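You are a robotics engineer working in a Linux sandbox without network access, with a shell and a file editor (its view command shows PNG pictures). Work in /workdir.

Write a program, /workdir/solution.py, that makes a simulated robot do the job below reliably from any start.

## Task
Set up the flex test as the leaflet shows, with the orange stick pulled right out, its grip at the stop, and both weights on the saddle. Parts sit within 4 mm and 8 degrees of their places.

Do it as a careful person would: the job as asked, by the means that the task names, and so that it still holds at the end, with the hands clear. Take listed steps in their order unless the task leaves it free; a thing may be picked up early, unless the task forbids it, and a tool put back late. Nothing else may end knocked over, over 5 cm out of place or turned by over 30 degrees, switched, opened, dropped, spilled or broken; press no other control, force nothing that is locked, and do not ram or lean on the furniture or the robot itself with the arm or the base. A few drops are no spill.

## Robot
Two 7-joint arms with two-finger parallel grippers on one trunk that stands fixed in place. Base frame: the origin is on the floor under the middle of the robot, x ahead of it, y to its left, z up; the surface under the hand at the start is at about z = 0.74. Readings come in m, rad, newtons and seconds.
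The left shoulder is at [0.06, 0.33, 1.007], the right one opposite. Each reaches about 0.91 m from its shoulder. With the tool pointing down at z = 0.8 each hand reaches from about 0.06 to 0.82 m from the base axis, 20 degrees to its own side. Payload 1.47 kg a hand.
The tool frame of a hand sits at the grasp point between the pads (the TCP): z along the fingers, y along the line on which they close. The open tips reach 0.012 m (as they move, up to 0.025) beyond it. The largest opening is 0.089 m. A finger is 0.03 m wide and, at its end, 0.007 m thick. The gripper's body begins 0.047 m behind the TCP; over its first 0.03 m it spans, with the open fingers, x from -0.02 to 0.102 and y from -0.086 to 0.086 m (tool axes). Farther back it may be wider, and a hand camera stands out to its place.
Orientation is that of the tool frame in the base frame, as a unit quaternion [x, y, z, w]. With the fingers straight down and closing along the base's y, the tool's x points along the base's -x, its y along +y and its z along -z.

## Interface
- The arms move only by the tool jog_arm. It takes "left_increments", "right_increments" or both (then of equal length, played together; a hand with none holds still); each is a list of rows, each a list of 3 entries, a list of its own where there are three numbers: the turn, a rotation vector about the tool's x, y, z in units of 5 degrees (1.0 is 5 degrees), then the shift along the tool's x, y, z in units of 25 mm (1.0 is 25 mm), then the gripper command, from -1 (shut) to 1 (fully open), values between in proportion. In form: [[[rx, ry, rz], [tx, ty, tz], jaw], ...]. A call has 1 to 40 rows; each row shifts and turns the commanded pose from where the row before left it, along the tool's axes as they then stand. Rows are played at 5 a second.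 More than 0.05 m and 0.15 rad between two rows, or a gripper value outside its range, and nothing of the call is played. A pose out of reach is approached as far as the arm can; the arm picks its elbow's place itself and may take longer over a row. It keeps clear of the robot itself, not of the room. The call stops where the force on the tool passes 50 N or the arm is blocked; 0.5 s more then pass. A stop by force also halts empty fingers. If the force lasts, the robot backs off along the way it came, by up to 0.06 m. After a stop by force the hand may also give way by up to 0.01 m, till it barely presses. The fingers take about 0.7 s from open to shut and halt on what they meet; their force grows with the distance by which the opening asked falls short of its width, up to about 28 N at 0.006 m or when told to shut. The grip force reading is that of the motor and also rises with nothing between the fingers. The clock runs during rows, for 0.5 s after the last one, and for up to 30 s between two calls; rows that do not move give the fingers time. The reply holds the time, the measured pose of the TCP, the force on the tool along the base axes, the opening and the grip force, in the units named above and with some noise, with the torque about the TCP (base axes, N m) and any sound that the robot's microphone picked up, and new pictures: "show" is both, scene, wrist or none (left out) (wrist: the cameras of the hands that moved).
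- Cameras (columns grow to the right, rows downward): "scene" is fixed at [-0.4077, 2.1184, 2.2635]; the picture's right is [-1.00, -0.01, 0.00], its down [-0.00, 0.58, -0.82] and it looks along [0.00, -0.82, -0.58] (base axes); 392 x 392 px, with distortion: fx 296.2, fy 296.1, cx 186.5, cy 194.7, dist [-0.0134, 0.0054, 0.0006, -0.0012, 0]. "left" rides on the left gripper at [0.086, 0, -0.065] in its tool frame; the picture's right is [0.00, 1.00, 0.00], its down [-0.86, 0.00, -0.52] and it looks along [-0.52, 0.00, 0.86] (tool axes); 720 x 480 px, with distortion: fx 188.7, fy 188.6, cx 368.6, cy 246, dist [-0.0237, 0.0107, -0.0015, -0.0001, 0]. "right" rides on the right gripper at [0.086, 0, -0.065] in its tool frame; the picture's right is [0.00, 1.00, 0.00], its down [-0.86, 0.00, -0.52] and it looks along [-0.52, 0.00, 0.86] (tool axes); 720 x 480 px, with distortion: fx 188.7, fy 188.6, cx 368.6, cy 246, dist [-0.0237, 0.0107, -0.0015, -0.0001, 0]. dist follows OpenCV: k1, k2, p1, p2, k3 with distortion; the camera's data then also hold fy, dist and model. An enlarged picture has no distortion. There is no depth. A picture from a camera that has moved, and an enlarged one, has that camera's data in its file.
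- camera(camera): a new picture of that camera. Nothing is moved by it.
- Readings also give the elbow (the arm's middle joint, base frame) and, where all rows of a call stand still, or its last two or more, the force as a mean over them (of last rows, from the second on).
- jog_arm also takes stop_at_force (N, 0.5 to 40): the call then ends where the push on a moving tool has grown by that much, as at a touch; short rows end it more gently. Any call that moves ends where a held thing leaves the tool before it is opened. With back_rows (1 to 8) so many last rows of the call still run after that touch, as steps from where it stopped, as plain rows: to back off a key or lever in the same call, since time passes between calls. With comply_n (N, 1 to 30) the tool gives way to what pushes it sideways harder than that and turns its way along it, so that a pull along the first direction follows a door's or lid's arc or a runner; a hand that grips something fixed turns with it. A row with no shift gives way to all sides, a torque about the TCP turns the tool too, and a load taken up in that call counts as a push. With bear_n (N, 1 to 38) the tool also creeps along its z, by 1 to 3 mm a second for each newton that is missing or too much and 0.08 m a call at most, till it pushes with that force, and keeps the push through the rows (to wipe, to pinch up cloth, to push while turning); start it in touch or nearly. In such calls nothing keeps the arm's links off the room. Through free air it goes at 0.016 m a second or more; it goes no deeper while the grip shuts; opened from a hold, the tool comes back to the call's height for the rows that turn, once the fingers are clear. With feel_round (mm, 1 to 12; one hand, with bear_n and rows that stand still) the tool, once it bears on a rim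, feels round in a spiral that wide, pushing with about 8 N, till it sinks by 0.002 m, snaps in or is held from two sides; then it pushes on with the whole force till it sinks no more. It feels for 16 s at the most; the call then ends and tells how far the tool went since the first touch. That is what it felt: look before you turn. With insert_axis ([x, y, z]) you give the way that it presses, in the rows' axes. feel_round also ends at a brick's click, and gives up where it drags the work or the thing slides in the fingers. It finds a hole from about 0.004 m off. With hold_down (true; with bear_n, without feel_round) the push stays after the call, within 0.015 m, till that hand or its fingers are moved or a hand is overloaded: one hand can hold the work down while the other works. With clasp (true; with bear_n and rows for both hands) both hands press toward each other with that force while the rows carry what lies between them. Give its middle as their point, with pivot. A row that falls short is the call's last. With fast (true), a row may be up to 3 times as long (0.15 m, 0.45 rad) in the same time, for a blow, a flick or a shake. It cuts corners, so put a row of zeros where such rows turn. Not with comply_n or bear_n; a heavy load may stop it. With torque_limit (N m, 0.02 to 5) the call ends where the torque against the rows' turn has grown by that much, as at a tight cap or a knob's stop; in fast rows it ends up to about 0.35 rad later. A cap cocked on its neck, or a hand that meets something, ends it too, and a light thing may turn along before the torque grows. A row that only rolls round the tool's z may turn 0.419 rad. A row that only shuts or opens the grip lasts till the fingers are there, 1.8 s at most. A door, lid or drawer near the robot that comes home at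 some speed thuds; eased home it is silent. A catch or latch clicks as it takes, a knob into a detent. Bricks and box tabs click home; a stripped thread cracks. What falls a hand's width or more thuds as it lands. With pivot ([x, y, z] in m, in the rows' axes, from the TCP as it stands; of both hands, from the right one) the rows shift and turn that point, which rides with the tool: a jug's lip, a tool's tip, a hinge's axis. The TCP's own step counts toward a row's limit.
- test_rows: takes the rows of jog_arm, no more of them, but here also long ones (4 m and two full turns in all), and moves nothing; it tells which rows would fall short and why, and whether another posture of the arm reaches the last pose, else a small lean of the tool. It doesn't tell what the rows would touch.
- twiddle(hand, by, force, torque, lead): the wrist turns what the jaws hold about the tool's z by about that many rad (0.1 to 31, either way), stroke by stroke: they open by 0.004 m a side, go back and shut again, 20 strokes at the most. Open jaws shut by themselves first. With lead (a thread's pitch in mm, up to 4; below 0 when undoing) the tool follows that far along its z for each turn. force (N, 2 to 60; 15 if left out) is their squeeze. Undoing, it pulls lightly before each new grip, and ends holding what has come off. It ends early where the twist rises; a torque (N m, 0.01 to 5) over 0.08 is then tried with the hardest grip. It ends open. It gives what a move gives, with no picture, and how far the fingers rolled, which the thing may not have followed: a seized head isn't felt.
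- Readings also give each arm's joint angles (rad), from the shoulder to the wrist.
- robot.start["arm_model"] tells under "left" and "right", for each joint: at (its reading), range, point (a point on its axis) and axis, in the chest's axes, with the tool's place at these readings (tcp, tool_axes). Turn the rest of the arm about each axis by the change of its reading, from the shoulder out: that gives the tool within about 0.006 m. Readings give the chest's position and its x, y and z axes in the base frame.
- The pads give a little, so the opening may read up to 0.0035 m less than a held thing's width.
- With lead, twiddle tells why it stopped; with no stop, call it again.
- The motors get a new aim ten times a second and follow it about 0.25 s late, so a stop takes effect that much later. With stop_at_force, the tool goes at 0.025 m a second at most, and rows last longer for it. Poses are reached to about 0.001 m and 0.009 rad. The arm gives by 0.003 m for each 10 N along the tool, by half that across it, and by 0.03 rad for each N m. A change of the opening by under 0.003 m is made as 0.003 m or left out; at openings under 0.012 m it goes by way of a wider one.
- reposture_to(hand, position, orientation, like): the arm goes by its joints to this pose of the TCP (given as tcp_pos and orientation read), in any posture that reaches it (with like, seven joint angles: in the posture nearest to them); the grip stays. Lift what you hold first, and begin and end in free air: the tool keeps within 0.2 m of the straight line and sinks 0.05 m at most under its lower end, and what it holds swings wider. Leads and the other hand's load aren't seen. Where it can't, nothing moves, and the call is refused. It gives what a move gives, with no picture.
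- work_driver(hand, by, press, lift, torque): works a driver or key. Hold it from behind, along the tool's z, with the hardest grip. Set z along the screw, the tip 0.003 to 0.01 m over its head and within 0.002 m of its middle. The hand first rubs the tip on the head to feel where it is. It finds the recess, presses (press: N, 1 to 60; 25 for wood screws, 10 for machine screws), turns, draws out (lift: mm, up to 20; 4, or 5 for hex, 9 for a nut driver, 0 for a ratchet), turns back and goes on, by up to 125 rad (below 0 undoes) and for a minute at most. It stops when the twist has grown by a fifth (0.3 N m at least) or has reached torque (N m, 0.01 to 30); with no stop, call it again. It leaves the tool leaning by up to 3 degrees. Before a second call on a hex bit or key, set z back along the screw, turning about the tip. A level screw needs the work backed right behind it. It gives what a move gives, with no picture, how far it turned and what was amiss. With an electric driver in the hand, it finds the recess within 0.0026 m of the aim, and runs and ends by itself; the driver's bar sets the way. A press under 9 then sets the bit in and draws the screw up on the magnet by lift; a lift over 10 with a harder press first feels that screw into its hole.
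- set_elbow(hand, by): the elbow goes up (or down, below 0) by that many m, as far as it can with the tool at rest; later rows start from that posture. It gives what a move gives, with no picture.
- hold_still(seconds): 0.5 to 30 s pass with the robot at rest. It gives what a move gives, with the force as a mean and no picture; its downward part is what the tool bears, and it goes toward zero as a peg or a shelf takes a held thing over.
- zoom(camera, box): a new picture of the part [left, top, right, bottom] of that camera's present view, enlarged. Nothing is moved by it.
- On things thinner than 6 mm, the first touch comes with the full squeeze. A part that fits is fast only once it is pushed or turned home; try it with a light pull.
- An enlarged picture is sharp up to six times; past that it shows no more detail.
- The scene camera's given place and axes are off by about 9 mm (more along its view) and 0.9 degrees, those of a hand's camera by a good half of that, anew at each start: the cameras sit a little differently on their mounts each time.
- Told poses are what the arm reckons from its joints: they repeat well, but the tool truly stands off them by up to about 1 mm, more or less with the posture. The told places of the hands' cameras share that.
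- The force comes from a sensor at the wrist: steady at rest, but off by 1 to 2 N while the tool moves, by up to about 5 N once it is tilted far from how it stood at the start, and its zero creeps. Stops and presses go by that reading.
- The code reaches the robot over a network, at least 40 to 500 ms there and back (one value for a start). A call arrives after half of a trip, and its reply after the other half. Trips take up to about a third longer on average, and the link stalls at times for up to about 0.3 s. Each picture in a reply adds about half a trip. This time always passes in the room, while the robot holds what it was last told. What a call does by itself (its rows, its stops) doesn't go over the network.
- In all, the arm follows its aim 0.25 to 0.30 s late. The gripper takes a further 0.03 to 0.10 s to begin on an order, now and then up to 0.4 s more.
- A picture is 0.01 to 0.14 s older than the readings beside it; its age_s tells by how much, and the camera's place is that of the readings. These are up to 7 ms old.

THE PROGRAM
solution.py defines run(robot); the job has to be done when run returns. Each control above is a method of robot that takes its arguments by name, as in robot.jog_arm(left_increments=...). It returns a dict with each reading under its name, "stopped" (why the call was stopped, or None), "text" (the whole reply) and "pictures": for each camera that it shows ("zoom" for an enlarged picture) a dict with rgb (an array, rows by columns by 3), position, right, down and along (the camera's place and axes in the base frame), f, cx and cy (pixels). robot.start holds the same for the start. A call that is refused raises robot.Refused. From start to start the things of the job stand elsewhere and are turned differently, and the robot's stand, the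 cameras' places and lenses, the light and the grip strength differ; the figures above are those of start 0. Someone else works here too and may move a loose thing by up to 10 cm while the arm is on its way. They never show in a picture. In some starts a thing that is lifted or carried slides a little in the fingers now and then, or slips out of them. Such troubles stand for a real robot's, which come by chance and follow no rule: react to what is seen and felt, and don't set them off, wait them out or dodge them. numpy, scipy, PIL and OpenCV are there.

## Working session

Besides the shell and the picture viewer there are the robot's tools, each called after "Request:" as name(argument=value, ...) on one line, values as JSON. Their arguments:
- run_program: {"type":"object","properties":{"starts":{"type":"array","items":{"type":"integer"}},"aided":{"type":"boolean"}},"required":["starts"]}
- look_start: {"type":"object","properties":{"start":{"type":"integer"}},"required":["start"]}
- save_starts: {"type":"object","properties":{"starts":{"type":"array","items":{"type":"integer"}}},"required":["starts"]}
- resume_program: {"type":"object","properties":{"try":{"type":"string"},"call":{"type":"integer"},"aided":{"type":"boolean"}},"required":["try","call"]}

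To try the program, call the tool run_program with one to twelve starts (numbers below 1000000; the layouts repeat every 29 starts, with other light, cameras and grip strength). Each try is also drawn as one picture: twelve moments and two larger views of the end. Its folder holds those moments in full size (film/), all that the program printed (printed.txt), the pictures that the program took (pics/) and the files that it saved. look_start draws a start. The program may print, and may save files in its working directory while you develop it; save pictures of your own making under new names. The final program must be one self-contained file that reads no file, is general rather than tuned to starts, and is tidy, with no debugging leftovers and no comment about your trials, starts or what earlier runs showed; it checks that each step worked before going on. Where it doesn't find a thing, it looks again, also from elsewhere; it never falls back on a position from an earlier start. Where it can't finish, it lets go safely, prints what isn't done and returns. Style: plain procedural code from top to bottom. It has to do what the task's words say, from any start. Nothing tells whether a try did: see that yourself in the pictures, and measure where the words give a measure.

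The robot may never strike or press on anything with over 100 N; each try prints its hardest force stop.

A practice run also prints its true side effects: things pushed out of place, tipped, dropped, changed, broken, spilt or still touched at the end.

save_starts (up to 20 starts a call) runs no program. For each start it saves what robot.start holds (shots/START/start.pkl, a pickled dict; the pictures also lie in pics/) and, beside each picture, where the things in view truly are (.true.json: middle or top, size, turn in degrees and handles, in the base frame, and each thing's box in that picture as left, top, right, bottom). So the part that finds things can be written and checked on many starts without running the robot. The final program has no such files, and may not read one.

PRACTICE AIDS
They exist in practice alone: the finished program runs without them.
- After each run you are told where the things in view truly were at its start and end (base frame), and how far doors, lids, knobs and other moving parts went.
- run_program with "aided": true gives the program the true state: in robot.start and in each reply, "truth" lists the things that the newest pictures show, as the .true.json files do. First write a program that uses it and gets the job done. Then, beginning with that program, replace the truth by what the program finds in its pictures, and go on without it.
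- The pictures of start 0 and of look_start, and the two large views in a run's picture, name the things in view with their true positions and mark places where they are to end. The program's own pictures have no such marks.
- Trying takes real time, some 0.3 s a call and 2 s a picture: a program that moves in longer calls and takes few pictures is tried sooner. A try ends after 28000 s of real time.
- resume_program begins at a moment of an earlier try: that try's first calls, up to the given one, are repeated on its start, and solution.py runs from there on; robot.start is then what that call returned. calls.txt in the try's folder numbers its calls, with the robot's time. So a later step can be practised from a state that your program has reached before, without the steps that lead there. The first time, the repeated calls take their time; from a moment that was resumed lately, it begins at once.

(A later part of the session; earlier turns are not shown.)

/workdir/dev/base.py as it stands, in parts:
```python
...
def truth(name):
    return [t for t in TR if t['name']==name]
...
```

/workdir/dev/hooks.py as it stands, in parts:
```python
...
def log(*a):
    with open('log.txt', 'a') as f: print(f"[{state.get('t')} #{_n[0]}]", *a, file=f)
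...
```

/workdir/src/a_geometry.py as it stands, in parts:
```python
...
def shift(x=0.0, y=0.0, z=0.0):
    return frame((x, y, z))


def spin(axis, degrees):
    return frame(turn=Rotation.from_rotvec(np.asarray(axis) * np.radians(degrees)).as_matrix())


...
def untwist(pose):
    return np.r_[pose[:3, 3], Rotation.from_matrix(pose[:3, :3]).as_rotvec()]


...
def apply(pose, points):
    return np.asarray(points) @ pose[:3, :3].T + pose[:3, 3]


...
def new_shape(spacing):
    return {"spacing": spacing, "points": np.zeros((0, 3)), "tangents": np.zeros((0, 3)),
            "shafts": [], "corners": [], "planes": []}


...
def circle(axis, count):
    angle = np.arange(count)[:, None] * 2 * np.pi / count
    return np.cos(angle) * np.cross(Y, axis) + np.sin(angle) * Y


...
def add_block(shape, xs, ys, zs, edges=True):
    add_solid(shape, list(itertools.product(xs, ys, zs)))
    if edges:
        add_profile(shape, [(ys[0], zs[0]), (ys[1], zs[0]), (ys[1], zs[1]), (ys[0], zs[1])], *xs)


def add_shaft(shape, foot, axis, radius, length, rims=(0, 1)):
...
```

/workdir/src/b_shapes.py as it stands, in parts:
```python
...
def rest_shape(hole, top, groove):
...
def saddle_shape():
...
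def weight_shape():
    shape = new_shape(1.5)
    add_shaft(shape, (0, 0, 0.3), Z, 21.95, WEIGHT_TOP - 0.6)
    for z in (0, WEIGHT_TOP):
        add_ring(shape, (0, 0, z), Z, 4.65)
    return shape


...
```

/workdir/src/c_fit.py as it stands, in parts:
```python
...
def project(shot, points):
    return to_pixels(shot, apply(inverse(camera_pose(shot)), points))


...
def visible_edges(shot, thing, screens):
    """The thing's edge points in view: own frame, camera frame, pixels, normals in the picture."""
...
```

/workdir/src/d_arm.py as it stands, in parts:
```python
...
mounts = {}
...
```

```bash
cd /workdir && cat src/c_fit.py src/d_arm.py
```

```text
# ---------------------------------------------------------------- fitting shapes to pictures
# A thing is a shape with a pose: in the base frame, or in a tool frame when it has a "hand".

def new_thing(shape, pose, hand=None):
    return {"shape": shape, "pose": pose, "hand": hand}


def new_shot(picture, hand, width):
    rgb, f = picture["rgb"], picture["f"]
    if "dist" in picture:
        lens = np.array([[f, 0, picture["cx"]], [0, picture["fy"], picture["cy"]], [0, 0, 1]])
        ideal = lens.copy()
        ideal[1, 1] = f
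        rgb = cv2.undistort(rgb, lens, np.array(picture["dist"], float), None, ideal)
    axes = Rotation.from_matrix(np.column_stack([picture["right"], picture["down"], picture["along"]]))
    told = frame(picture["position"], axes.as_matrix())
    return {"rgb": rgb, "f": f, "centre": np.array([picture["cx"], picture["cy"]]) - 0.5, "hand": hand,
            "told": told, "tool": told @ inverse(CAMERA_IN_TOOL), "width": width, "blurred": {}}


def camera_pose(shot):
    return shot["told"] @ mounts[shot["hand"]]["pose"]


def pose_in_base(thing, shot):
    if thing["hand"] is None:
        return thing["pose"]
    return shot["tool"] @ thing["pose"]


def to_pixels(shot, points):
    """Pixels of points given in the camera's frame."""
    return shot["centre"] + shot["f"] * points[..., :2] / np.maximum(points[..., 2:], 1e-3)


def project(shot, points):
    return to_pixels(shot, apply(inverse(camera_pose(shot)), points))


def on_level(shot, pixels, z):
    """Where the rays through pixels meet the level z."""
    camera = camera_pose(shot)
    slopes = (np.asarray(pixels) - shot["centre"]) / shot["f"]
    rays = np.concatenate([slopes, np.ones_like(slopes[..., :1])], -1) @ camera[:3, :3].T
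    return camera[:3, 3] + rays * (z - camera[2, 3]) / np.minimum(rays[..., 2:], -1e-3)


def blurred(shot, sigma):
    if sigma not in shot["blurred"]:
        shot["blurred"][sigma] = cv2.GaussianBlur(np.log(shot["rgb"].astype(np.float32) + 30), (0, 0), sigma)
    return shot["blurred"][sigma]


def own_hand(shot):
    return new_thing(hand_shape(shot["width"]), np.eye(4), shot["hand"])


def visible_edges(shot, thing, screens):
    """The thing's edge points in view: own frame, camera frame, pixels, normals in the picture."""
    pose, camera = pose_in_base(thing, shot), camera_pose(shot)
    eye = apply(inverse(pose), camera[:3, 3])
    points, tangents = edge_points(thing["shape"], eye)
    to_camera = inverse(camera) @ pose
    seen = apply(to_camera, points)
    pixels = to_pixels(shot, seen)
    along = to_pixels(shot, apply(to_camera, points + tangents * 1e-4)) - pixels
    size = np.array(shot["rgb"].shape[1::-1])
    keep = (seen[:, 2] > 0.03) & (pixels > 6).all(1) & (pixels < size - 7).all(1)
    keep &= np.linalg.norm(along, axis=1) > 0.2e-4 * shot["f"] / np.maximum(seen[:, 2], 0.03)
    keep[keep] = ~hidden(thing["shape"], eye, points[keep], -0.15 * MM)
    for screen in [] if thing is shot.get("fingers") else screens + [own_hand(shot)]:
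        if screen is not thing and screen["hand"] in (None, shot["hand"]):
            back = inverse(pose_in_base(screen, shot))
            keep[keep] = ~hidden(screen["shape"], apply(back, camera[:3, 3]), apply(back @ pose, points[keep]),
                                 -0.15 * MM)
    return points[keep], seen[keep], pixels[keep], unit(along[keep])[:, ::-1] * [1, -1]


def edge_candidates(shot, pixels, normals, reach):
    """Offsets along the normals at which the picture has edges, and how clear these are."""
    sigma = 1.2 if reach < 10 else 2.0
    offsets = np.arange(-reach - 2, reach + 3.0)
    across = pixels[:, None] + offsets[:, None] * normals[:, None]
    profile = 0
    for aside in (-3, 0, 3):
        grid = (across + aside * normals[:, None, ::-1] * [1, -1]).astype(np.float32)
        profile = profile + cv2.remap(blurred(shot, sigma), grid, None, cv2.INTER_LINEAR,
                                      borderMode=cv2.BORDER_REPLICATE) / 3
    rise = np.linalg.norm(profile[:, 2:] - profile[:, :-2], axis=2) * sigma
    before, middle, after = rise[:, :-2], rise[:, 1:-1], rise[:, 2:]
    peak = (middle >= before) & (middle > after) & (middle > 0.035)
    exact = offsets[2:-2] + np.where(peak, 0.5 * (after - before) / (2 * middle - before - after + 1e-9), 0)
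    return exact, np.where(peak, middle ** 2 / (middle ** 2 + 0.12 ** 2), 0)


def jacobian(points, pull):
    return np.hstack([pull, np.cross(points, pull)])


def fit(shots, loose, fixed=(), screens=(), reaches=(24, 12, 6, 3)):
    """Moves the loose things (and camera mounts) till their edges lie on those of the pictures.

    loose holds pairs of a thing and how far it may stray from its pose (mm and degrees, own axes).
    """
    homes = [thing["pose"] for thing, _ in loose]
    firmness = 1 / (np.array([play for _, play in loose]) * np.r_[[MM] * 3, [np.pi / 180] * 3]).ravel() ** 2
    column = {id(thing): 6 * k for k, (thing, _) in enumerate(loose)}
    things = [thing for thing, _ in loose if "shape" in thing] + list(fixed)
    for reach in reaches:
        rows, offsets, clarity = [], [], []
        for shot in shots:
            present = [thing for thing in things if thing["hand"] in (None, shot["hand"])]
            for thing in [shot["fingers"]] if "fingers" in shot else present:
                own, seen, pixels, normals = visible_edges(shot, thing, present + list(screens))
                if len(own) == 0:
                    continue
                pull = np.c_[normals, -(normals * seen[:, :2]).sum(1) / seen[:, 2]] * shot["f"] / seen[:, 2:]
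                row = np.zeros((len(own), len(firmness)))
                if id(thing) in column:
                    turn = (inverse(camera_pose(shot)) @ pose_in_base(thing, shot))[:3, :3]
                    row[:, column[id(thing)]:][:, :6] = jacobian(own, pull @ turn)
                if id(mounts[shot["hand"]]) in column:
                    row[:, column[id(mounts[shot["hand"]])]:][:, :6] = -jacobian(seen, pull)
                found = edge_candidates(shot, pixels, normals, reach)
                rows.append(row), offsets.append(found[0]), clarity.append(found[1])
        if not rows:
            return
        rows, offsets, clarity = np.vstack(rows), np.vstack(offsets), np.vstack(clarity)
        strayed = np.concatenate([untwist(inverse(home) @ thing["pose"]) for home, (thing, _) in zip(homes, loose)])
        step = np.zeros(len(firmness))
        for blur in reach * np.array([0.6, 0.6, 0.45, 0.45, 0.3, 0.3]):
            chance = clarity * np.exp(-0.5 * ((offsets - (rows @ step)[:, None]) / blur) ** 2)
            best = np.arange(len(rows)), chance.argmax(1)
            weighted = rows.T * chance[best] / (blur + 2) ** 2
            step = np.linalg.solve(weighted @ rows + np.diag(firmness), weighted @ offsets[best] - firmness * strayed)
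        for k, (thing, _) in enumerate(loose):
            thing["pose"] = thing["pose"] @ twist(step[6 * k:6 * k + 6])


def agreement(shots, thing, screens=()):
    """The share of the thing's edge points in view that lie on an edge of the pictures, and their number."""
    hits = []
    for shot in shots:
        _, _, pixels, normals = visible_edges(shot, thing, list(screens))
        if len(pixels):
            offsets, clarity = edge_candidates(shot, pixels, normals, 3)
            hits.extend(((clarity > 0.15) & (np.abs(offsets) < 2)).any(1))
    return (np.mean(hits) if hits else 0.0), len(hits)


# ---------------------------------------------------------------- moving the arms

SIDE = {"left": 1, "right": -1}
OTHER = {"left": "right", "right": "left"}
SHOULDER = {hand: np.array([0.06, 0.33 * side, 1.007]) for hand, side in SIDE.items()}
DOWN = spin(Y, 180)

link = {}
state = {}
jaws = {}
mounts = {}
bias = {}
world = {}


class Trouble(Exception):
    """A step did not go as meant."""


def call(control, **arguments):
    reply = getattr(link["robot"], control)(**arguments)
    state.update({key: value for key, value in reply.items() if key != "pictures"})
    return reply


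def reading(hand):
    return frame(state[hand + "_tcp_pos"], Rotation.from_quat(state[hand + "_orientation"]).as_matrix())


def tool(hand):
    """The tool's pose, in step with the told place of its camera."""
    return shift(*bias[hand]) @ reading(hand)


def opening(hand):
    return state[hand + "_gripper_width"]


def hand_pose(place, yaw):
    return shift(*place) @ spin(Z, yaw) @ DOWN


def lean_and_yaw(pose):
    """A tool's turn as a yaw (degrees) about the vertical, then a lean (a rotation vector)."""
    axis = np.cross(-Z, pose[:3, 2])
    lean = unit(axis) * np.arctan2(np.linalg.norm(axis), -pose[2, 2])
    return lean, bearing((twist(np.r_[0, 0, 0, -lean]) @ pose @ DOWN)[:3, 0])


def heading(hand, place):
    return bearing(np.asarray(place) - SHOULDER[hand])


def wrist_roll(hand, pose):
    """The last joint's angle (degrees from its middle) that a pose needs."""
    flange = apply(pose, (0, 0, -0.247))
    return nearest_turn(lean_and_yaw(pose)[1] - heading(hand, flange) - 180, 0)


def arm_stretch(hand, pose):
    """The distance from the shoulder to the wrist that a pose needs."""
    flange, axis = apply(pose, (0, 0, -0.247)), pose[:3, 2]
    out = flange - SHOULDER[hand]
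    return np.linalg.norm(out - 0.076 * unit(out - axis * (out @ axis)))


def within_reach(hand, pose):
    return 0.2 < arm_stretch(hand, pose) < 0.635 and abs(wrist_roll(hand, pose)) < 168


def unwound_yaw(hand, pose):
    return nearest_turn(lean_and_yaw(pose)[1], heading(hand, apply(pose, (0, 0, -0.247))) + 180 * SIDE[hand])


def present_yaw(hand):
    roll = 180 + np.degrees(state[hand + "_joint angles"][6])
    return nearest_turn(lean_and_yaw(tool(hand))[1], heading(hand, tool(hand)[:3, 3]) + SIDE[hand] * roll)


def path_through(hand, goals, stride=0.04, pivot=(0, 0, 0), short_way=False):
    """Poses, a row apart, from the present one through the goals; pivot moves in straight lines."""
    path, start, yaw = [], tool(hand), present_yaw(hand)
    for goal in goals:
        lean, (goal_lean, goal_yaw) = lean_and_yaw(start)[0], lean_and_yaw(goal)
        goal_yaw = nearest_turn(goal_yaw, yaw) if short_way else unwound_yaw(hand, goal)
        a, b = apply(start, pivot), apply(goal, pivot)
        turn = np.linalg.norm(goal_lean - lean) + np.radians(abs(goal_yaw - yaw))
        count = int(max((np.linalg.norm(b - a) + turn * np.linalg.norm(pivot)) / stride, turn / 0.14)) + 1
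        for share in np.arange(1, count + 1) / count:
            path.append(twist(np.r_[a + share * (b - a), lean + share * (goal_lean - lean)])
                        @ spin(Z, yaw + share * (goal_yaw - yaw)) @ DOWN @ shift(*-np.array(pivot)))
        start, yaw = goal, goal_yaw
    return path


def follow(hand, path, **options):
    """Plays a path and tells why it was stopped, if it was."""
    jaw = float(np.clip(2 * jaws[hand] / MAX_OPENING - 1, -1, 1))
    steps = [untwist(inverse(a) @ b) for a, b in zip([tool(hand)] + path, path)]
    rows = [[(np.degrees(step[3:]) / 5).tolist(), (step[:3] / 0.025).tolist(), jaw] for step in steps]
    for first in range(0, len(rows), 40):
        stopped = call("jog_arm", **{hand + "_increments": rows[first:first + 40]}, **options)["stopped"]
        if stopped:
            return stopped
    return None


def move(hand, goal, stride=0.02, **options):
    """A short, straight move that ends at rest."""
    return follow(hand, path_through(hand, [goal], stride, short_way=True) + [goal], **options)


def set_jaws(hand, width):
    jaws[hand] = width
    follow(hand, [tool(hand)] * 5)


# ---------------------------------------------------------------- taking pictures

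def shoot(hand, box=None):
    if box is None:
        picture = call("camera", camera=hand)["pictures"][hand]
    else:
        picture = call("zoom", camera=hand, box=[int(round(edge)) for edge in box])["pictures"]["zoom"]
    shot = new_shot(picture, hand, opening(hand))
    bias[hand] = shot["tool"][:3, 3] - reading(hand)[:3, 3]
    return shot


def shoot_at(hand, points, least=120):
    """An enlarged picture that takes in the points (base frame) with a margin."""
    seen = apply(inverse(tool(hand) @ CAMERA_IN_TOOL @ mounts[hand]["pose"]), points)
    pixels = to_pixels(link["wide"][hand], seen)
    size = np.array(link["wide"][hand]["rgb"].shape[1::-1])
    low, high = pixels.min(0), pixels.max(0)
    half = size / 2 * np.clip(max(((high - low + 16) / size).max(), least / size[0]), 0, 1)
    middle = np.clip((low + high) / 2, half, size - half)
    return shoot(hand, np.r_[middle - half, middle + half])


def calibrate(hand):
    """Finds how the hand's camera sits on its mount from pictures of the fingers."""
    wide = link["wide"][hand]
    pad, tip = wide["width"] / MM / 2, finger_tip(wide["width"]) / MM
    rim = [((-13, 0, -z), (-20, -1, -z)) for z in range(4, 32, 3)]
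    rim += [((14, 5, -z), (10, 17, -z)) for z in range(4, 32, 3)]
    rim += [((x, 0, -3), (x, -1, 3)) for x in range(-12, 13, 4)] + [((13, y, -3), (16, y, 2)) for y in (1, 3, 5)]
    rim = np.vstack([(np.array(rim) + (0, pad, tip)) * (MM, side * MM, MM) for side in (-1, 1)])
    dark = cv2.GaussianBlur(-np.log(wide["rgb"].max(2).clip(40, 110).astype(np.float32)), (0, 0), 0.8)
    offsets = np.array(list(itertools.product(np.arange(-15, 15.1, 1.5) * MM, repeat=3)))
    pixels = to_pixels(wide, apply(inverse(CAMERA_IN_TOOL), rim) - offsets[:, None, None]).round().astype(int)
    contrast = (dark[pixels[..., 1], pixels[..., 0]] @ (1, -1)).mean(1)
    mounts[hand]["pose"] = frame(offsets[np.argsort(-contrast)[:8]].mean(0))

    shots, outlines = [], []
    for width in (MAX_OPENING, 0.03):
        set_jaws(hand, width)
        outline = new_thing(finger_outline(opening(hand)), np.eye(4), hand)
        points = outline["shape"]["points"]
        for part in ([points] if width < 0.05 else [points[points[:, 1] > 0], points[points[:, 1] < 0]]):
            shots.append(shoot_at(hand, apply(tool(hand), part), least=170))
            shots[-1]["fingers"] = outline
    set_jaws(hand, MAX_OPENING)
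    fit(shots, [(mounts[hand], (5, 5, 5, 0.6, 0.6, 0.6))], reaches=(24, 16, 10, 6, 4, 3, 3))
    return np.mean([agreement([shot], shot["fingers"])[0] for shot in shots]) > 0.7
```

```bash
cd /workdir && cat dev/hooks.py dev/collect.py dev/mont.py tr.py; ls runs; ls runs/009_start4; python3 tr.py | head -70
```

```text
# ==== dev hooks
import pickle as _pk, os as _os, time as _time
np.set_printoptions(precision=2, suppress=True, linewidth=170)
_n = [0]
def log(*a):
    with open('log.txt', 'a') as f: print(f"[{state.get('t')} #{_n[0]}]", *a, file=f)
_call = call
def call(control, **kw):
    r = _call(control, **kw); _n[0] += 1
    if r.get('truth'): link['truth'] = r['truth']
    if control == 'jog_arm':
        h = 'left' if 'left_increments' in kw else 'right'
        log('  jog', h, len(kw[h + '_increments']), {k: v for k, v in kw.items() if 'incr' not in k}, r[h + '_tcp_pos'], 'F', r[h + '_force'], 'w', r[h + '_gripper_width'], r[h + '_grip_force'], 'j7', r[h + '_joint angles'][6], 'el', r[h + '_elbow'][2], r['stopped'] or '',
            ' '.join(l for l in r['text'].split('\n') if not l.startswith(('left_', 'right_', 't:', 'chest')))[:300])
    return r
_shoot = shoot
def shoot(hand, box=None):
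    s = _shoot(hand, box); s['n'] = _n[0]; s['mount'] = mounts[hand]['pose']
    _pk.dump({k: v for k, v in s.items() if k != 'rgb'}, open(f'shot{_n[0]:03d}.pkl', 'wb'))
    if box is None: cv2.imwrite(f'shot{_n[0]:03d}.png', s['rgb'][:, :, ::-1])
    log('  shot', hand, None if box is None else np.round(box))
    return s
def six(T): return untwist(T) * [1e3, 1e3, 1e3, 57.296, 57.296, 57.296]
import json
def run(robot):
    link['robot']=robot; state.update({k:v for k,v in robot.start.items() if k!='pictures'})
    link['wide']={h:new_shot(robot.start['pictures'][h],h,opening(h)) for h in SIDE}
    for h in SIDE:
        mounts[h]={'pose':np.eye(4)}; bias[h]=np.zeros(3); jaws[h]=MAX_OPENING
    for h in SIDE:
        ok=calibrate(h); log('calib',h,ok,six(mounts[h]['pose']))
        if not ok: print('calib failed',h)
    def go(h,T): follow(h,path_through(h,[T])+[T])
    def keep(name,s):
        cv2.imwrite(name+'.png',s['rgb'][:,:,::-1]); _pk.dump({k:v for k,v in s.items() if k!='rgb'},open(name+'.pkl','wb'))
    go('left',hand_pose((0.52,0.24,1.08),3)); go('right',hand_pose((0.52,-0.17,1.08),3))
    TR={}
    for h in SIDE:
        keep('wide_'+h,shoot(h)); TR.update({(t['name'],tuple(t['centre'])):t for t in link['truth']})
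        keep('sur_'+h,shoot(h,(188,90,548,330)))
    go('left',hand_pose((0.45,0.5,1.05),60))
    TR.update({(t['name'],tuple(t['centre'])):t for t in robot.start['truth']})
    json.dump(list(TR.values()),open('truth.json','w'))
    k=0
    for t in TR.values():
        if t['name'] in('grip rest','tip rest','load saddle','disc weight','orange test stick'):
            h='left' if 'stick' in t['name'] else 'right'
            c=np.array(t['centre'])
            yaw=heading(h,c)+SIDE[h]*(20 if h=='right' else 60)
            T=hand_pose(c+[0,0,0.15],yaw)@shift(-0.035)
            while arm_stretch(h,T)>0.63: T=shift(*(-0.01*unit((c-SHOULDER[h])*[1,1,0])))@T
            go(h,T)
            r=0.07 if h=='right' else 0.16
            keep(f'near{k}_'+t['name'].replace(' ','_'),shoot_at(h,c+r*np.array([[1,0,0],[-1,0,0],[0,1,0],[0,-1,0]])*([1,1,1] if h=='right' else [1,.3,1]))); k+=1
import sys,cv2,numpy as np
# mont.py out cols rot files...
out,cols,rot=sys.argv[1],int(sys.argv[2]),int(sys.argv[3])
ims=[cv2.imread(f) for f in sys.argv[4:]]
if rot: ims=[i[::-1,::-1] for i in ims]
H=max(i.shape[0] for i in ims);W=max(i.shape[1] for i in ims)
rows=(len(ims)+cols-1)//cols
M=np.zeros((rows*H,cols*W,3),np.uint8)
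for k,i in enumerate(ims): M[k//cols*H:k//cols*H+i.shape[0],k%cols*W:k%cols*W+i.shape[1]]=i
cv2.imwrite(out,M)
import json,pickle,glob
import numpy as np
for s in range(29):
    d=pickle.load(open(f'shots/{s}/start.pkl','rb'))
    th={}
    for c in ['scene','left','right']:
        for t in json.load(open(f'shots/{s}/pics/000_{c}.true.json'))['things']:
            th[(t['name'],tuple(t['centre']))]=t
    print('--',s,d['left_tcp_pos'],d['right_tcp_pos'],d['chest position'],d['chest axes'][0], d['left_orientation'])
    for k,t in th.items(): print('   ',t['name'],t['centre'],t['size'],t['yaw'],t['tilt'],t['foot_top_z'],{k:v for k,v in t.items() if k not in('name','centre','size','yaw','tilt','foot_top_z','box')})
003_start0
004_start0
005_start0
006_start0
007_start0
007_start2
007_start9
008_start0
008_start3
009_start11
009_start14
009_start15
009_start17
009_start21
009_start23
009_start26
009_start27
009_start4
009_start7
calls.txt
film
film.png
log.txt
near0_orange_test_stick.pkl
near0_orange_test_stick.png
near1_grip_rest.pkl
near1_grip_rest.png
near2_tip_rest.pkl
near2_tip_rest.png
near3_load_saddle.pkl
near3_load_saddle.png
near4_disc_weight.pkl
near4_disc_weight.png
near5_disc_weight.pkl
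near5_disc_weight.png
pics
printed.txt
shot002.pkl
shot003.pkl
shot005.pkl
shot008.pkl
shot009.pkl
shot011.pkl
shot016.pkl
shot016.png
shot017.pkl
shot018.pkl
shot018.png
shot019.pkl
shot022.pkl
shot024.pkl
shot026.pkl
shot028.pkl
shot030.pkl
shot032.pkl
solution.py
sur_left.pkl
sur_left.png
sur_right.pkl
sur_right.png
truth.json
wide_left.pkl
wide_left.png
wide_right.pkl
wide_right.png
-- 0 [0.3884, 0.0526, 1.0836] [0.3276, -0.2145, 1.1383] [0.0, -0.0, 1.007] [1.0, 0.0004, 0.0] [-0.001, 1.0, 0.0, 0.0]
    flex test bed [0.566, 0.121, 0.797] [0.5, 0.1, 0.114] -98.0 0 [0.74, 0.854] {}
    orange test stick [0.628, 0.491, 0.775] [0.217, 0.024, 0.024] 6.0 0 [0.763, 0.787] {}
    grip rest [0.578, -0.206, 0.77] [0.026, 0.066, 0.042] 23.0 0 [0.749, 0.791] {}
    tip rest [0.571, -0.275, 0.771] [0.026, 0.054, 0.044] -92.0 0 [0.749, 0.793] {}
    load saddle [0.68, -0.213, 0.777] [0.044, 0.084, 0.056] 20.0 0 [0.749, 0.805] {}
    disc weight [0.496, -0.181, 0.757] [0.044, 0.044, 0.016] 180.0 0 [0.749, 0.765] {}
    disc weight [0.376, -0.328, 0.748] [0.044, 0.044, 0.016] 118.0 0 [0.74, 0.756] {}
-- 1 [0.417, 0.2008, 1.0401] [0.3661, -0.1397, 1.1278] [-0.0001, -0.0, 1.007] [1.0, 0.0, 0.0] [0.0, 1.0, 0.0, 0.0]
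    flex test bed [0.591, 0.271, 0.797] [0.5, 0.1, 0.114] -87.0 0 [0.74, 0.854] {}
    orange test stick [0.603, 0.633, 0.775] [0.217, 0.024, 0.024] 9.0 0 [0.763, 0.787] {}
    grip rest [0.605, -0.053, 0.77] [0.026, 0.066, 0.042] -91.0 0 [0.749, 0.791] {}
    tip rest [0.58, -0.117, 0.771] [0.026, 0.054, 0.044] -9.0 0 [0.749, 0.793] {}
    load saddle [0.711, -0.108, 0.777] [0.044, 0.084, 0.056] -91.0 0 [0.749, 0.805] {}
    disc weight [0.482, 0.045, 0.748] [0.044, 0.044, 0.016] 127.0 0 [0.74, 0.756] {}
    disc weight [0.546, -0.231, 0.748] [0.044, 0.044, 0.016] 87.0 0 [0.74, 0.756] {}
    flex test leaflet [0.796, 0.258, 0.873] [0.42, 0.193, 0.265] -92.0 0 [0.74, 1.005] {}
-- 2 [0.3504, 0.1751, 1.1238] [0.3482, -0.1797, 1.1133] [0.0, 0.0001, 1.0066] [1.0, 0.0, 0.0] [0.0, 1.0, 0.0, 0.0]
    flex test bed [0.591, 0.218, 0.797] [0.5, 0.1, 0.114] -90.0 0 [0.74, 0.854] {}
    orange test stick [0.612, 0.558, 0.775] [0.217, 0.024, 0.024] -1.0 0 [0.763, 0.787] {}
    grip rest [0.581, -0.104, 0.77] [0.026, 0.066, 0.042] -178.0 0 [0.749, 0.791] {}
    tip rest [0.634, -0.169, 0.771] [0.026, 0.054, 0.044] 24.0 0 [0.749, 0.793] {}
    load saddle [0.739, -0.113, 0.777] [0.044, 0.084, 0.056] -70.0 0 [0.749, 0.805] {}
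    disc weight [0.405, -0.018, 0.748] [0.044, 0.044, 0.016] 139.0 0 [0.74, 0.756] {}
    disc weight [0.406, -0.176, 0.748] [0.044, 0.044, 0.016] -153.0 0 [0.74, 0.756] {}
-- 3 [0.4248, 0.1833, 1.0833] [0.3756, -0.1104, 1.1304] [0.0002, -0.0, 1.0072] [1.0, 0.0004, 0.0] [0.0, 1.0, 0.001, 0.0]
    flex test bed [0.607, 0.208, 0.797] [0.5, 0.1, 0.114] -89.0 0 [0.74, 0.854] {}
    orange test stick [0.62, 0.552, 0.775] [0.217, 0.024, 0.024] 2.0 0 [0.763, 0.787] {}
    grip rest [0.6, -0.1, 0.77] [0.026, 0.066, 0.042] -90.0 0 [0.749, 0.791] {}
    tip rest [0.604, -0.151, 0.771] [0.026, 0.054, 0.044] 83.0 0 [0.749, 0.793] {}
    load saddle [0.731, -0.047, 0.775] [0.044, 0.084, 0.056] 145.0 9 [0.74, 0.81] {}
    disc weight [0.38, 0.03, 0.748] [0.044, 0.044, 0.016] -42.0 0 [0.74, 0.756] {}
    disc weight [0.478, -0.178, 0.757] [0.044, 0.044, 0.016] -169.0 0 [0.749, 0.765] {}
-- 4 [0.4237, 0.1864, 1.0395] [0.3484, -0.6078, 1.1172] [0.0001, -0.0, 1.0069] [1.0, 0.0, 0.0] [0.0, 1.0, 0.0, 0.0]
    flex test bed [0.594, 0.211, 0.797] [0.5, 0.1, 0.114] -91.0 0 [0.74, 0.854] {}
    orange test stick [0.583, 0.566, 0.775] [0.217, 0.024, 0.024] 6.0 0 [0.763, 0.787] {}
    grip rest [0.617, -0.14, 0.77] [0.026, 0.066, 0.042] -87.0 0 [0.749, 0.791] {}
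    tip rest [0.6, -0.18, 0.771] [0.026, 0.054, 0.044] -90.0 0 [0.749, 0.793] {}
    load saddle [0.742, -0.133, 0.777] [0.044, 0.084, 0.056] -175.0 0 [0.749, 0.805] {}
    disc weight [0.454, 0.083, 0.748] [0.044, 0.044, 0.016] 99.0 0 [0.74, 0.756] {}
    disc weight [0.487, -0.209, 0.757] [0.044, 0.044, 0.016] -163.0 0 [0.749, 0.765] {}
    flex test leaflet [0.81, 0.17, 0.873] [0.42, 0.193, 0.265] -92.0 0 [0.74, 1.005] {}
-- 5 [0.3586, 0.1567, 1.1342] [0.4204, -0.1942, 1.0716] [0.0001, 0.0001, 1.007] [1.0, 0.0004, 0.0] [0.0, 1.0, 0.0, 0.0]
    flex test bed [0.564, 0.216, 0.797] [0.5, 0.1, 0.114] -85.0 0 [0.74, 0.854] {}
    orange test stick [0.597, 0.596, 0.775] [0.217, 0.024, 0.024] -1.0 0 [0.763, 0.787] {}
    grip rest [0.637, -0.103, 0.77] [0.026, 0.066, 0.042] 115.0 0 [0.749, 0.791] {}
    tip rest [0.651, -0.185, 0.771] [0.026, 0.054, 0.044] 108.0 0 [0.749, 0.793] {}
    load saddle [0.75, -0.138, 0.777] [0.044, 0.084, 0.056] -97.0 0 [0.749, 0.805] {}
    disc weight [0.508, -0.115, 0.757] [0.044, 0.044, 0.016] -146.0 0 [0.749, 0.765] {}
    disc weight [0.531, -0.275, 0.748] [0.044, 0.044, 0.016] -26.0 0 [0.74, 0.756] {}
    weight board [0.609, -0.144, 0.744] [0.16, 0.3, 0.009] -90.0 0 [0.74, 0.749] {}
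-- 6 [0.3572, 0.1598, 1.1276] [0.3652, -0.1415, 1.096] [0.0, -0.0001, 1.0069] [1.0, 0.0004, 0.0] [0.0, 1.0, 0.002, 0.0]
    flex test bed [0.574, 0.229, 0.797] [0.5, 0.1, 0.114] -96.0 0 [0.74, 0.854] {}
    orange test stick [0.617, 0.595, 0.775] [0.217, 0.024, 0.024] 2.0 0 [0.763, 0.787] {}
    grip rest [0.585, -0.093, 0.77] [0.026, 0.066, 0.042] -93.0 0 [0.749, 0.791] {}
    tip rest [0.569, -0.147, 0.771] [0.026, 0.054, 0.044] 151.0 0 [0.749, 0.793] {}
    load saddle [0.711, -0.182, 0.777] [0.044, 0.084, 0.056] -81.0 0 [0.749, 0.805] {}
    disc weight [0.51, -0.069, 0.757] [0.044, 0.044, 0.016] 89.0 0 [0.749, 0.765] {}
    disc weight [0.367, -0.217, 0.748] [0.044, 0.044, 0.016] 97.0 0 [0.74, 0.756] {}
    weight board [0.598, -0.134, 0.744] [0.16, 0.3, 0.009] -93.0 0 [0.74, 0.749] {}
-- 7 [0.4374, 0.152, 1.0611] [0.3709, -0.1255, 1.1003] [0.0, -0.0001, 1.007] [1.0, 0.0004, 0.0] [-0.002, 1.0, 0.0, 0.0]
    flex test bed [0.588, 0.233, 0.797] [0.5, 0.1, 0.114] -90.0 0 [0.74, 0.854] {}
    orange test stick [0.601, 0.593, 0.775] [0.217, 0.024, 0.024] 3.0 0 [0.763, 0.787] {}
    grip rest [0.57, -0.092, 0.77] [0.026, 0.066, 0.042] 42.0 0 [0.749, 0.791] {}
    tip rest [0.582, -0.171, 0.771] [0.026, 0.054, 0.044] -143.0 0 [0.749, 0.793] {}
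    load saddle [0.708, -0.066, 0.777] [0.044, 0.084, 0.056] 73.0 0 [0.749, 0.805] {}
    disc weight [0.451, -0.046, 0.755] [0.044, 0.044, 0.016] 47.0 20 [0.74, 0.77] {}
    disc weight [0.572, -0.262, 0.748] [0.044, 0.044, 0.016] -22.0 0 [0.74, 0.756] {}
    weight board [0.608, -0.125, 0.744] [0.16, 0.3, 0.009] -88.0 0 [0.74, 0.749] {}
    flex test leaflet [0.805, 0.213, 0.873] [0.42, 0.193, 0.265] -87.0 0 [0.74, 1.005] {}Traceback (most recent call last):
  File "/workdir/tr.py", line 10, in <module>
    for k,t in th.items(): print('   ',t['name'],t['centre'],t['size'],t['yaw'],t['tilt'],t['foot_top_z'],{k:v for k,v in t.items() if k not in('name','centre','size','yaw','tilt','foot_top_z','box')})
                           ~~~~~^^^^^^^^^^^^^^^^^^^^^^^^^^^^^^^^^^^^^^^^^^^^^^^^^^^^^^^^^^^^^^^^^^^^^^^^^^^^^^^^^^^^^^^^^^^^^^^^^^^^^^^^^^^^^^^^^^^^^^^^^^^^^^^^^^^^^^^^^^^^^^^^^^^^^^^^^^^^^^^^^^^^^^^^^
BrokenPipeError: [Errno 32] Broken pipe
```

```bash
cd /workdir && python3 dev/mont.py /tmp/m.png 2 0 runs/009_start4/wide_left.png runs/009_start4/wide_right.png runs/009_start15/wide_left.png runs/009_start15/wide_right.png runs/009_start21/wide_left.png runs/009_start21/wide_right.png; python3 tr.py > /tmp/tr.txt; ls start0/pics
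```

```text
000_left.json
000_left.png
000_right.json
000_right.png
000_scene.json
000_scene.png
```

View /tmp/m.png

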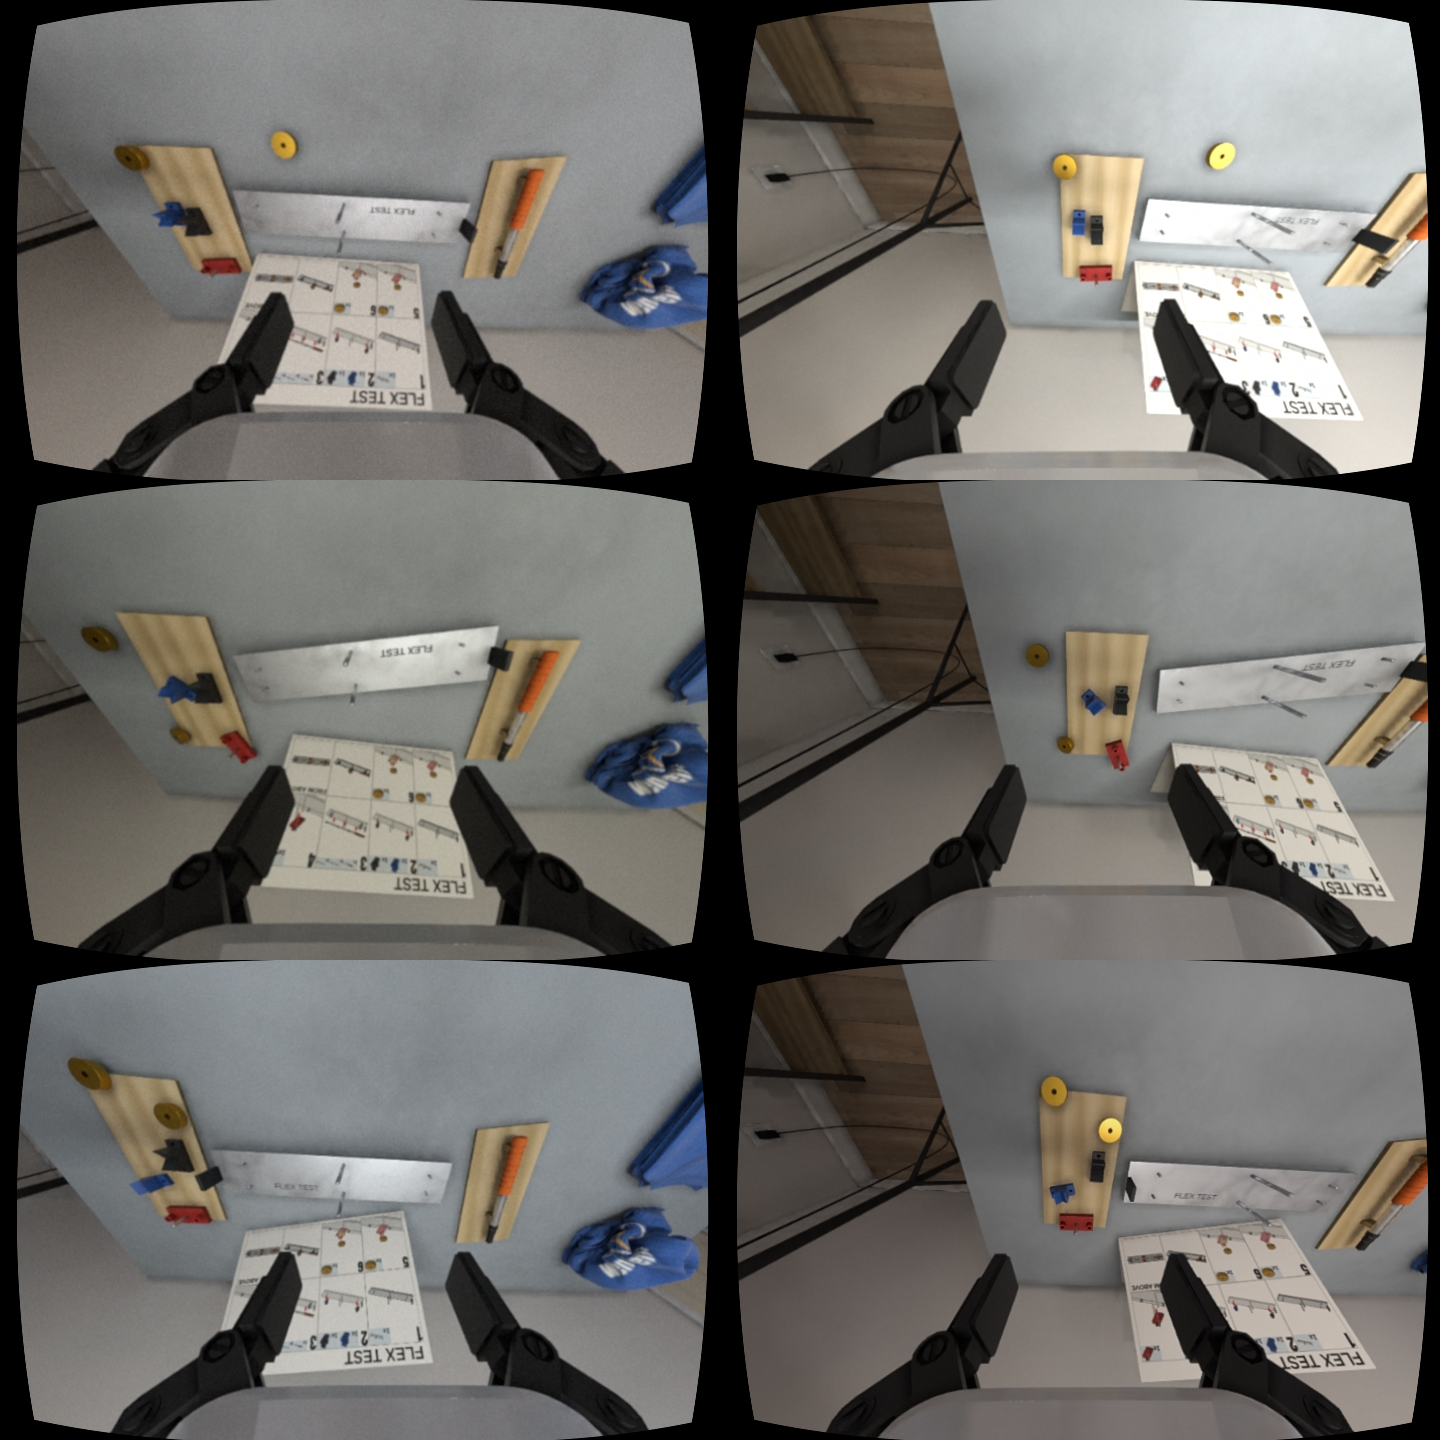

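```bash
cd /workdir && cat > dev/lib.py <<'EOF'
import glob,pickle,json,sys,os,time
exec(''.join(open(f).read() for f in sorted(glob.glob('/workdir/src/*.py'))))
np.set_printoptions(precision=2, suppress=True, linewidth=170)
def six(T): return untwist(T) * [1e3, 1e3, 1e3, 57.296, 57.296, 57.296]
def load(d,name):
    s=pickle.load(open(f'{d}/{name}.pkl','rb')); s['rgb']=cv2.imread(f'{d}/{name}.png')[:,:,::-1].copy(); s['blurred']={}
    mounts[s['hand']]={'pose':s['mount']}
    return s
def loadn(d,n):
    s=pickle.load(open(f'{d}/shot{n:03d}.pkl','rb')); s['blurred']={}
    f=f'{d}/shot{n:03d}.png'
    if not os.path.exists(f): f=f'{d}/pics/{n:03d}_zoom.png'
    s['rgb']=cv2.imread(f)[:,:,::-1].copy()
    mounts[s['hand']]={'pose':s['mount']}
    return s
def draw(s,things,im=None,col=(0,255,0)):
    im=s['rgb'][:,:,::-1].copy() if im is None else im
    for t in things:
        if t['hand'] not in (None,s['hand']): continue
        for p in visible_edges(s,t,things)[2]:
            im[int(round(p[1])),int(round(p[0]))]=col
    return im
DIRS=sorted(glob.glob('/workdir/runs/008_*')+glob.glob('/workdir/runs/009_*'))
EOF
cat > /tmp/col.py <<'EOF'
exec(open('/workdir/dev/lib.py').read())
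import matplotlib; matplotlib.use('Agg'); import matplotlib.pyplot as plt
SH={'grip rest':(rest_shape(26,41.5,24.5),.021),'tip rest':(rest_shape(20,44.35,33.25),.022),'load saddle':(saddle_shape(),.028),'disc weight':(weight_shape(),.008)}
def sil(s,shape,pose):
    m=np.zeros(s['rgb'].shape[:2],np.uint8)
    for c in shape['corners']:
        cv2.fillConvexPoly(m,cv2.convexHull(project(s,apply(pose,c)).round().astype(np.int32)),1)
    return m
fig,ax=plt.subplots(1,2,figsize=(16,8))
C={'grip rest':'k','tip rest':'b','load saddle':'r','disc weight':'y','orange':'orange','wood':'g','bed':'m','table':'c'}
for d in DIRS:
    TR=json.load(open(d+'/truth.json'))
    for nm in ['sur_left','sur_right']:
        w=load(d,nm.replace('sur','wide'))
        g=np.array([(x,y,.74) for x in np.arange(.3,.7,.01) for y in np.arange(-.3,.6,.01)]); p=project(w,g).round().astype(int)
        ok=(p>10).all(1)&(p<[710,470]).all(1); L=np.log(w['rgb'][p[ok,1],p[ok,0]]+8.); tab=np.median(L,0)
        tab=np.median(L-L[:,1:2],0)+np.median(L[:,1])
        s=load(d,nm); I=np.log(cv2.GaussianBlur(s['rgb'],(0,0),1)+8.)-tab
        def add(m,k):
            v=I[cv2.erode(m,np.ones((5,5)))>0]
            if len(v)==0: return
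            v=v[np.random.choice(len(v),60)]
            ax[0].plot(v[:,0]-v[:,1],v[:,2]-v[:,1],'.',c=C[k],ms=2); ax[1].plot(v[:,1],v[:,2]-v[:,0],'.',c=C[k],ms=2)
        for t in TR:
            P=shift(*t['centre'])@spin(Z,t['yaw'])
            if t['name'] in SH: add(sil(s,SH[t['name']][0],P@shift(z=-SH[t['name']][1])),t['name'])
            if t['name']=='orange test stick':
                sh=new_shape(3); add_shaft(sh,(-100,0,0),X,11,110); add(sil(s,sh,P),'orange')
                sh=new_shape(3); add_block(sh,(-100,100),(22,45),(-27,-26)); 
                if nm=='sur_left': add(sil(s,sh,P),'wood')
            if t['name']=='flex test bed':
                sh=new_shape(3); add_block(sh,(-200,240),(-45,45),(-38,-37)); add(sil(s,sh,P),'bed')
for a in ax: a.grid()
plt.tight_layout(); plt.savefig('/tmp/m.png',dpi=85)
EOF
python3 /tmp/col.py
```

```text
Traceback (most recent call last):
  File "/tmp/col.py", line 2, in <module>
    import matplotlib; matplotlib.use('Agg'); import matplotlib.pyplot as plt
    ^^^^^^^^^^^^^^^^^
ModuleNotFoundError: No module named 'matplotlib'
```

View /tmp/m.png

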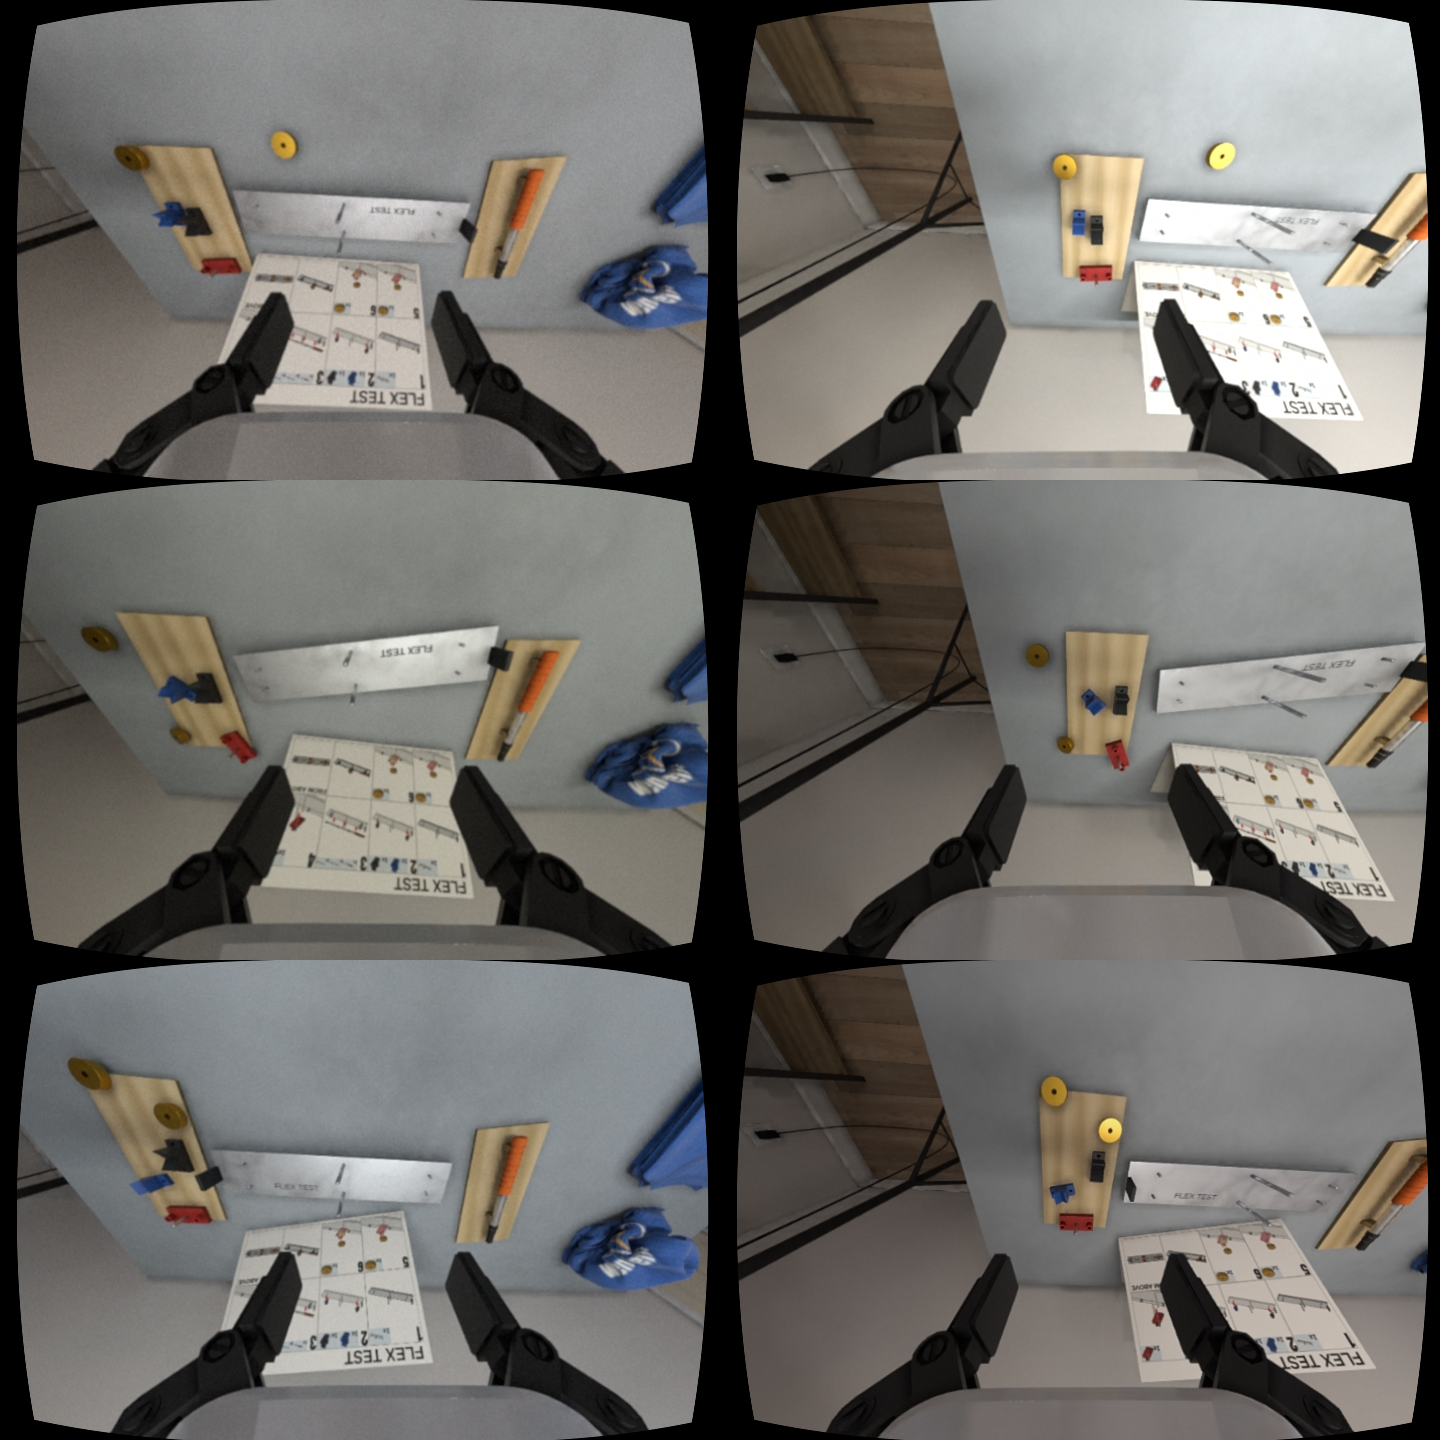

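```bash
cd /workdir && python3 - <<'EOF'
s=open('/tmp/col.py').read()
s=s.replace("import matplotlib; matplotlib.use('Agg'); import matplotlib.pyplot as plt\n","")
s=s.replace("fig,ax=plt.subplots(1,2,figsize=(16,8))","""IM=np.full((600,1200,3),255,np.uint8)
def px(k,x,y): return (int(300+x*150) if k==0 else int(1000+x*150), int(250-y*150))
for k in (0,1):
    for v in np.arange(-2.5,2.1,.5):
        cv2.line(IM,px(k,v,-2.3),px(k,v,1.5),(200,200,200) if v else (0,0,0)); cv2.line(IM,px(k,-2,v),px(k,1.9,v),(200,200,200) if v else (0,0,0))
def plot(k,xs,ys,c):
    for x,y in zip(xs,ys): cv2.circle(IM,px(k,x,y),1,c,-1)""")
s=s.replace("C={'grip rest':'k','tip rest':'b','load saddle':'r','disc weight':'y','orange':'orange','wood':'g','bed':'m','table':'c'}","C={'grip rest':(0,0,0),'tip rest':(255,0,0),'load saddle':(0,0,255),'disc weight':(0,200,200),'orange':(0,128,255),'wood':(0,150,0),'bed':(255,0,255)}")
s=s.replace("ax[0].plot(v[:,0]-v[:,1],v[:,2]-v[:,1],'.',c=C[k],ms=2); ax[1].plot(v[:,1],v[:,2]-v[:,0],'.',c=C[k],ms=2)","plot(0,v[:,0]-v[:,1],v[:,2]-v[:,1],C[k]); plot(1,v[:,1],v[:,2]-v[:,0],C[k])")
s=s[:s.index('for a in ax')]+"cv2.imwrite('/tmp/p.png',IM)\n"
open('/tmp/col.py','w').write(s)
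EOF
python3 /tmp/col.py
```

```text
Traceback (most recent call last):
  File "/tmp/col.py", line 30, in <module>
    P=shift(*t['centre'])@spin(Z,t['yaw'])
                                 ~^^^^^^^
KeyError: 'yaw'
```

View /tmp/p.png

```text
The path /tmp/p.png does not exist. Please provide a valid path.
```

```bash
cd /workdir && sed -i "s/spin(Z,t\['yaw'\])/spin(Z,t.get('yaw',0))/" /tmp/col.py && python3 /tmp/col.py; python3 -c "
import json
for t in json.load(open('runs/009_start4/truth.json')): print(t)"
```

```text
{'name': 'flex test bed', 'centre': [0.594, 0.211, 0.797], 'size': [0.5, 0.1, 0.114], 'yaw': -91.0, 'tilt': 0, 'foot_top_z': [0.74, 0.854]}
{'name': 'orange test stick', 'centre': [0.583, 0.566, 0.775], 'size': [0.217, 0.024, 0.024], 'yaw': 6.0, 'tilt': 0, 'foot_top_z': [0.763, 0.787]}
{'name': 'grip rest', 'centre': [0.617, -0.14, 0.77], 'size': [0.026, 0.066, 0.042], 'yaw': -87.0, 'tilt': 0, 'foot_top_z': [0.749, 0.791]}
{'name': 'tip rest', 'centre': [0.6, -0.18, 0.771], 'size': [0.026, 0.054, 0.044], 'yaw': -90.0, 'tilt': 0, 'foot_top_z': [0.749, 0.793]}
{'name': 'load saddle', 'centre': [0.742, -0.133, 0.777], 'size': [0.044, 0.084, 0.056], 'yaw': -175.0, 'tilt': 0, 'foot_top_z': [0.749, 0.805]}
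{'name': 'disc weight', 'centre': [0.454, 0.083, 0.748], 'size': [0.044, 0.044, 0.016], 'yaw': 99.0, 'tilt': 0, 'foot_top_z': [0.74, 0.756]}
{'name': 'disc weight', 'centre': [0.487, -0.209, 0.757], 'size': [0.044, 0.044, 0.016], 'yaw': -163.0, 'tilt': 0, 'foot_top_z': [0.749, 0.765]}
{'name': 'weight board', 'centre': [0.615, -0.14, 0.744], 'size': [0.16, 0.3, 0.009], 'yaw': -90.0, 'tilt': 0, 'foot_top_z': [0.74, 0.749]}
{'name': 'flex test leaflet', 'centre': [0.81, 0.17, 0.873], 'size': [0.42, 0.193, 0.265], 'yaw': -92.0, 'tilt': 0, 'foot_top_z': [0.74, 1.005]}
```

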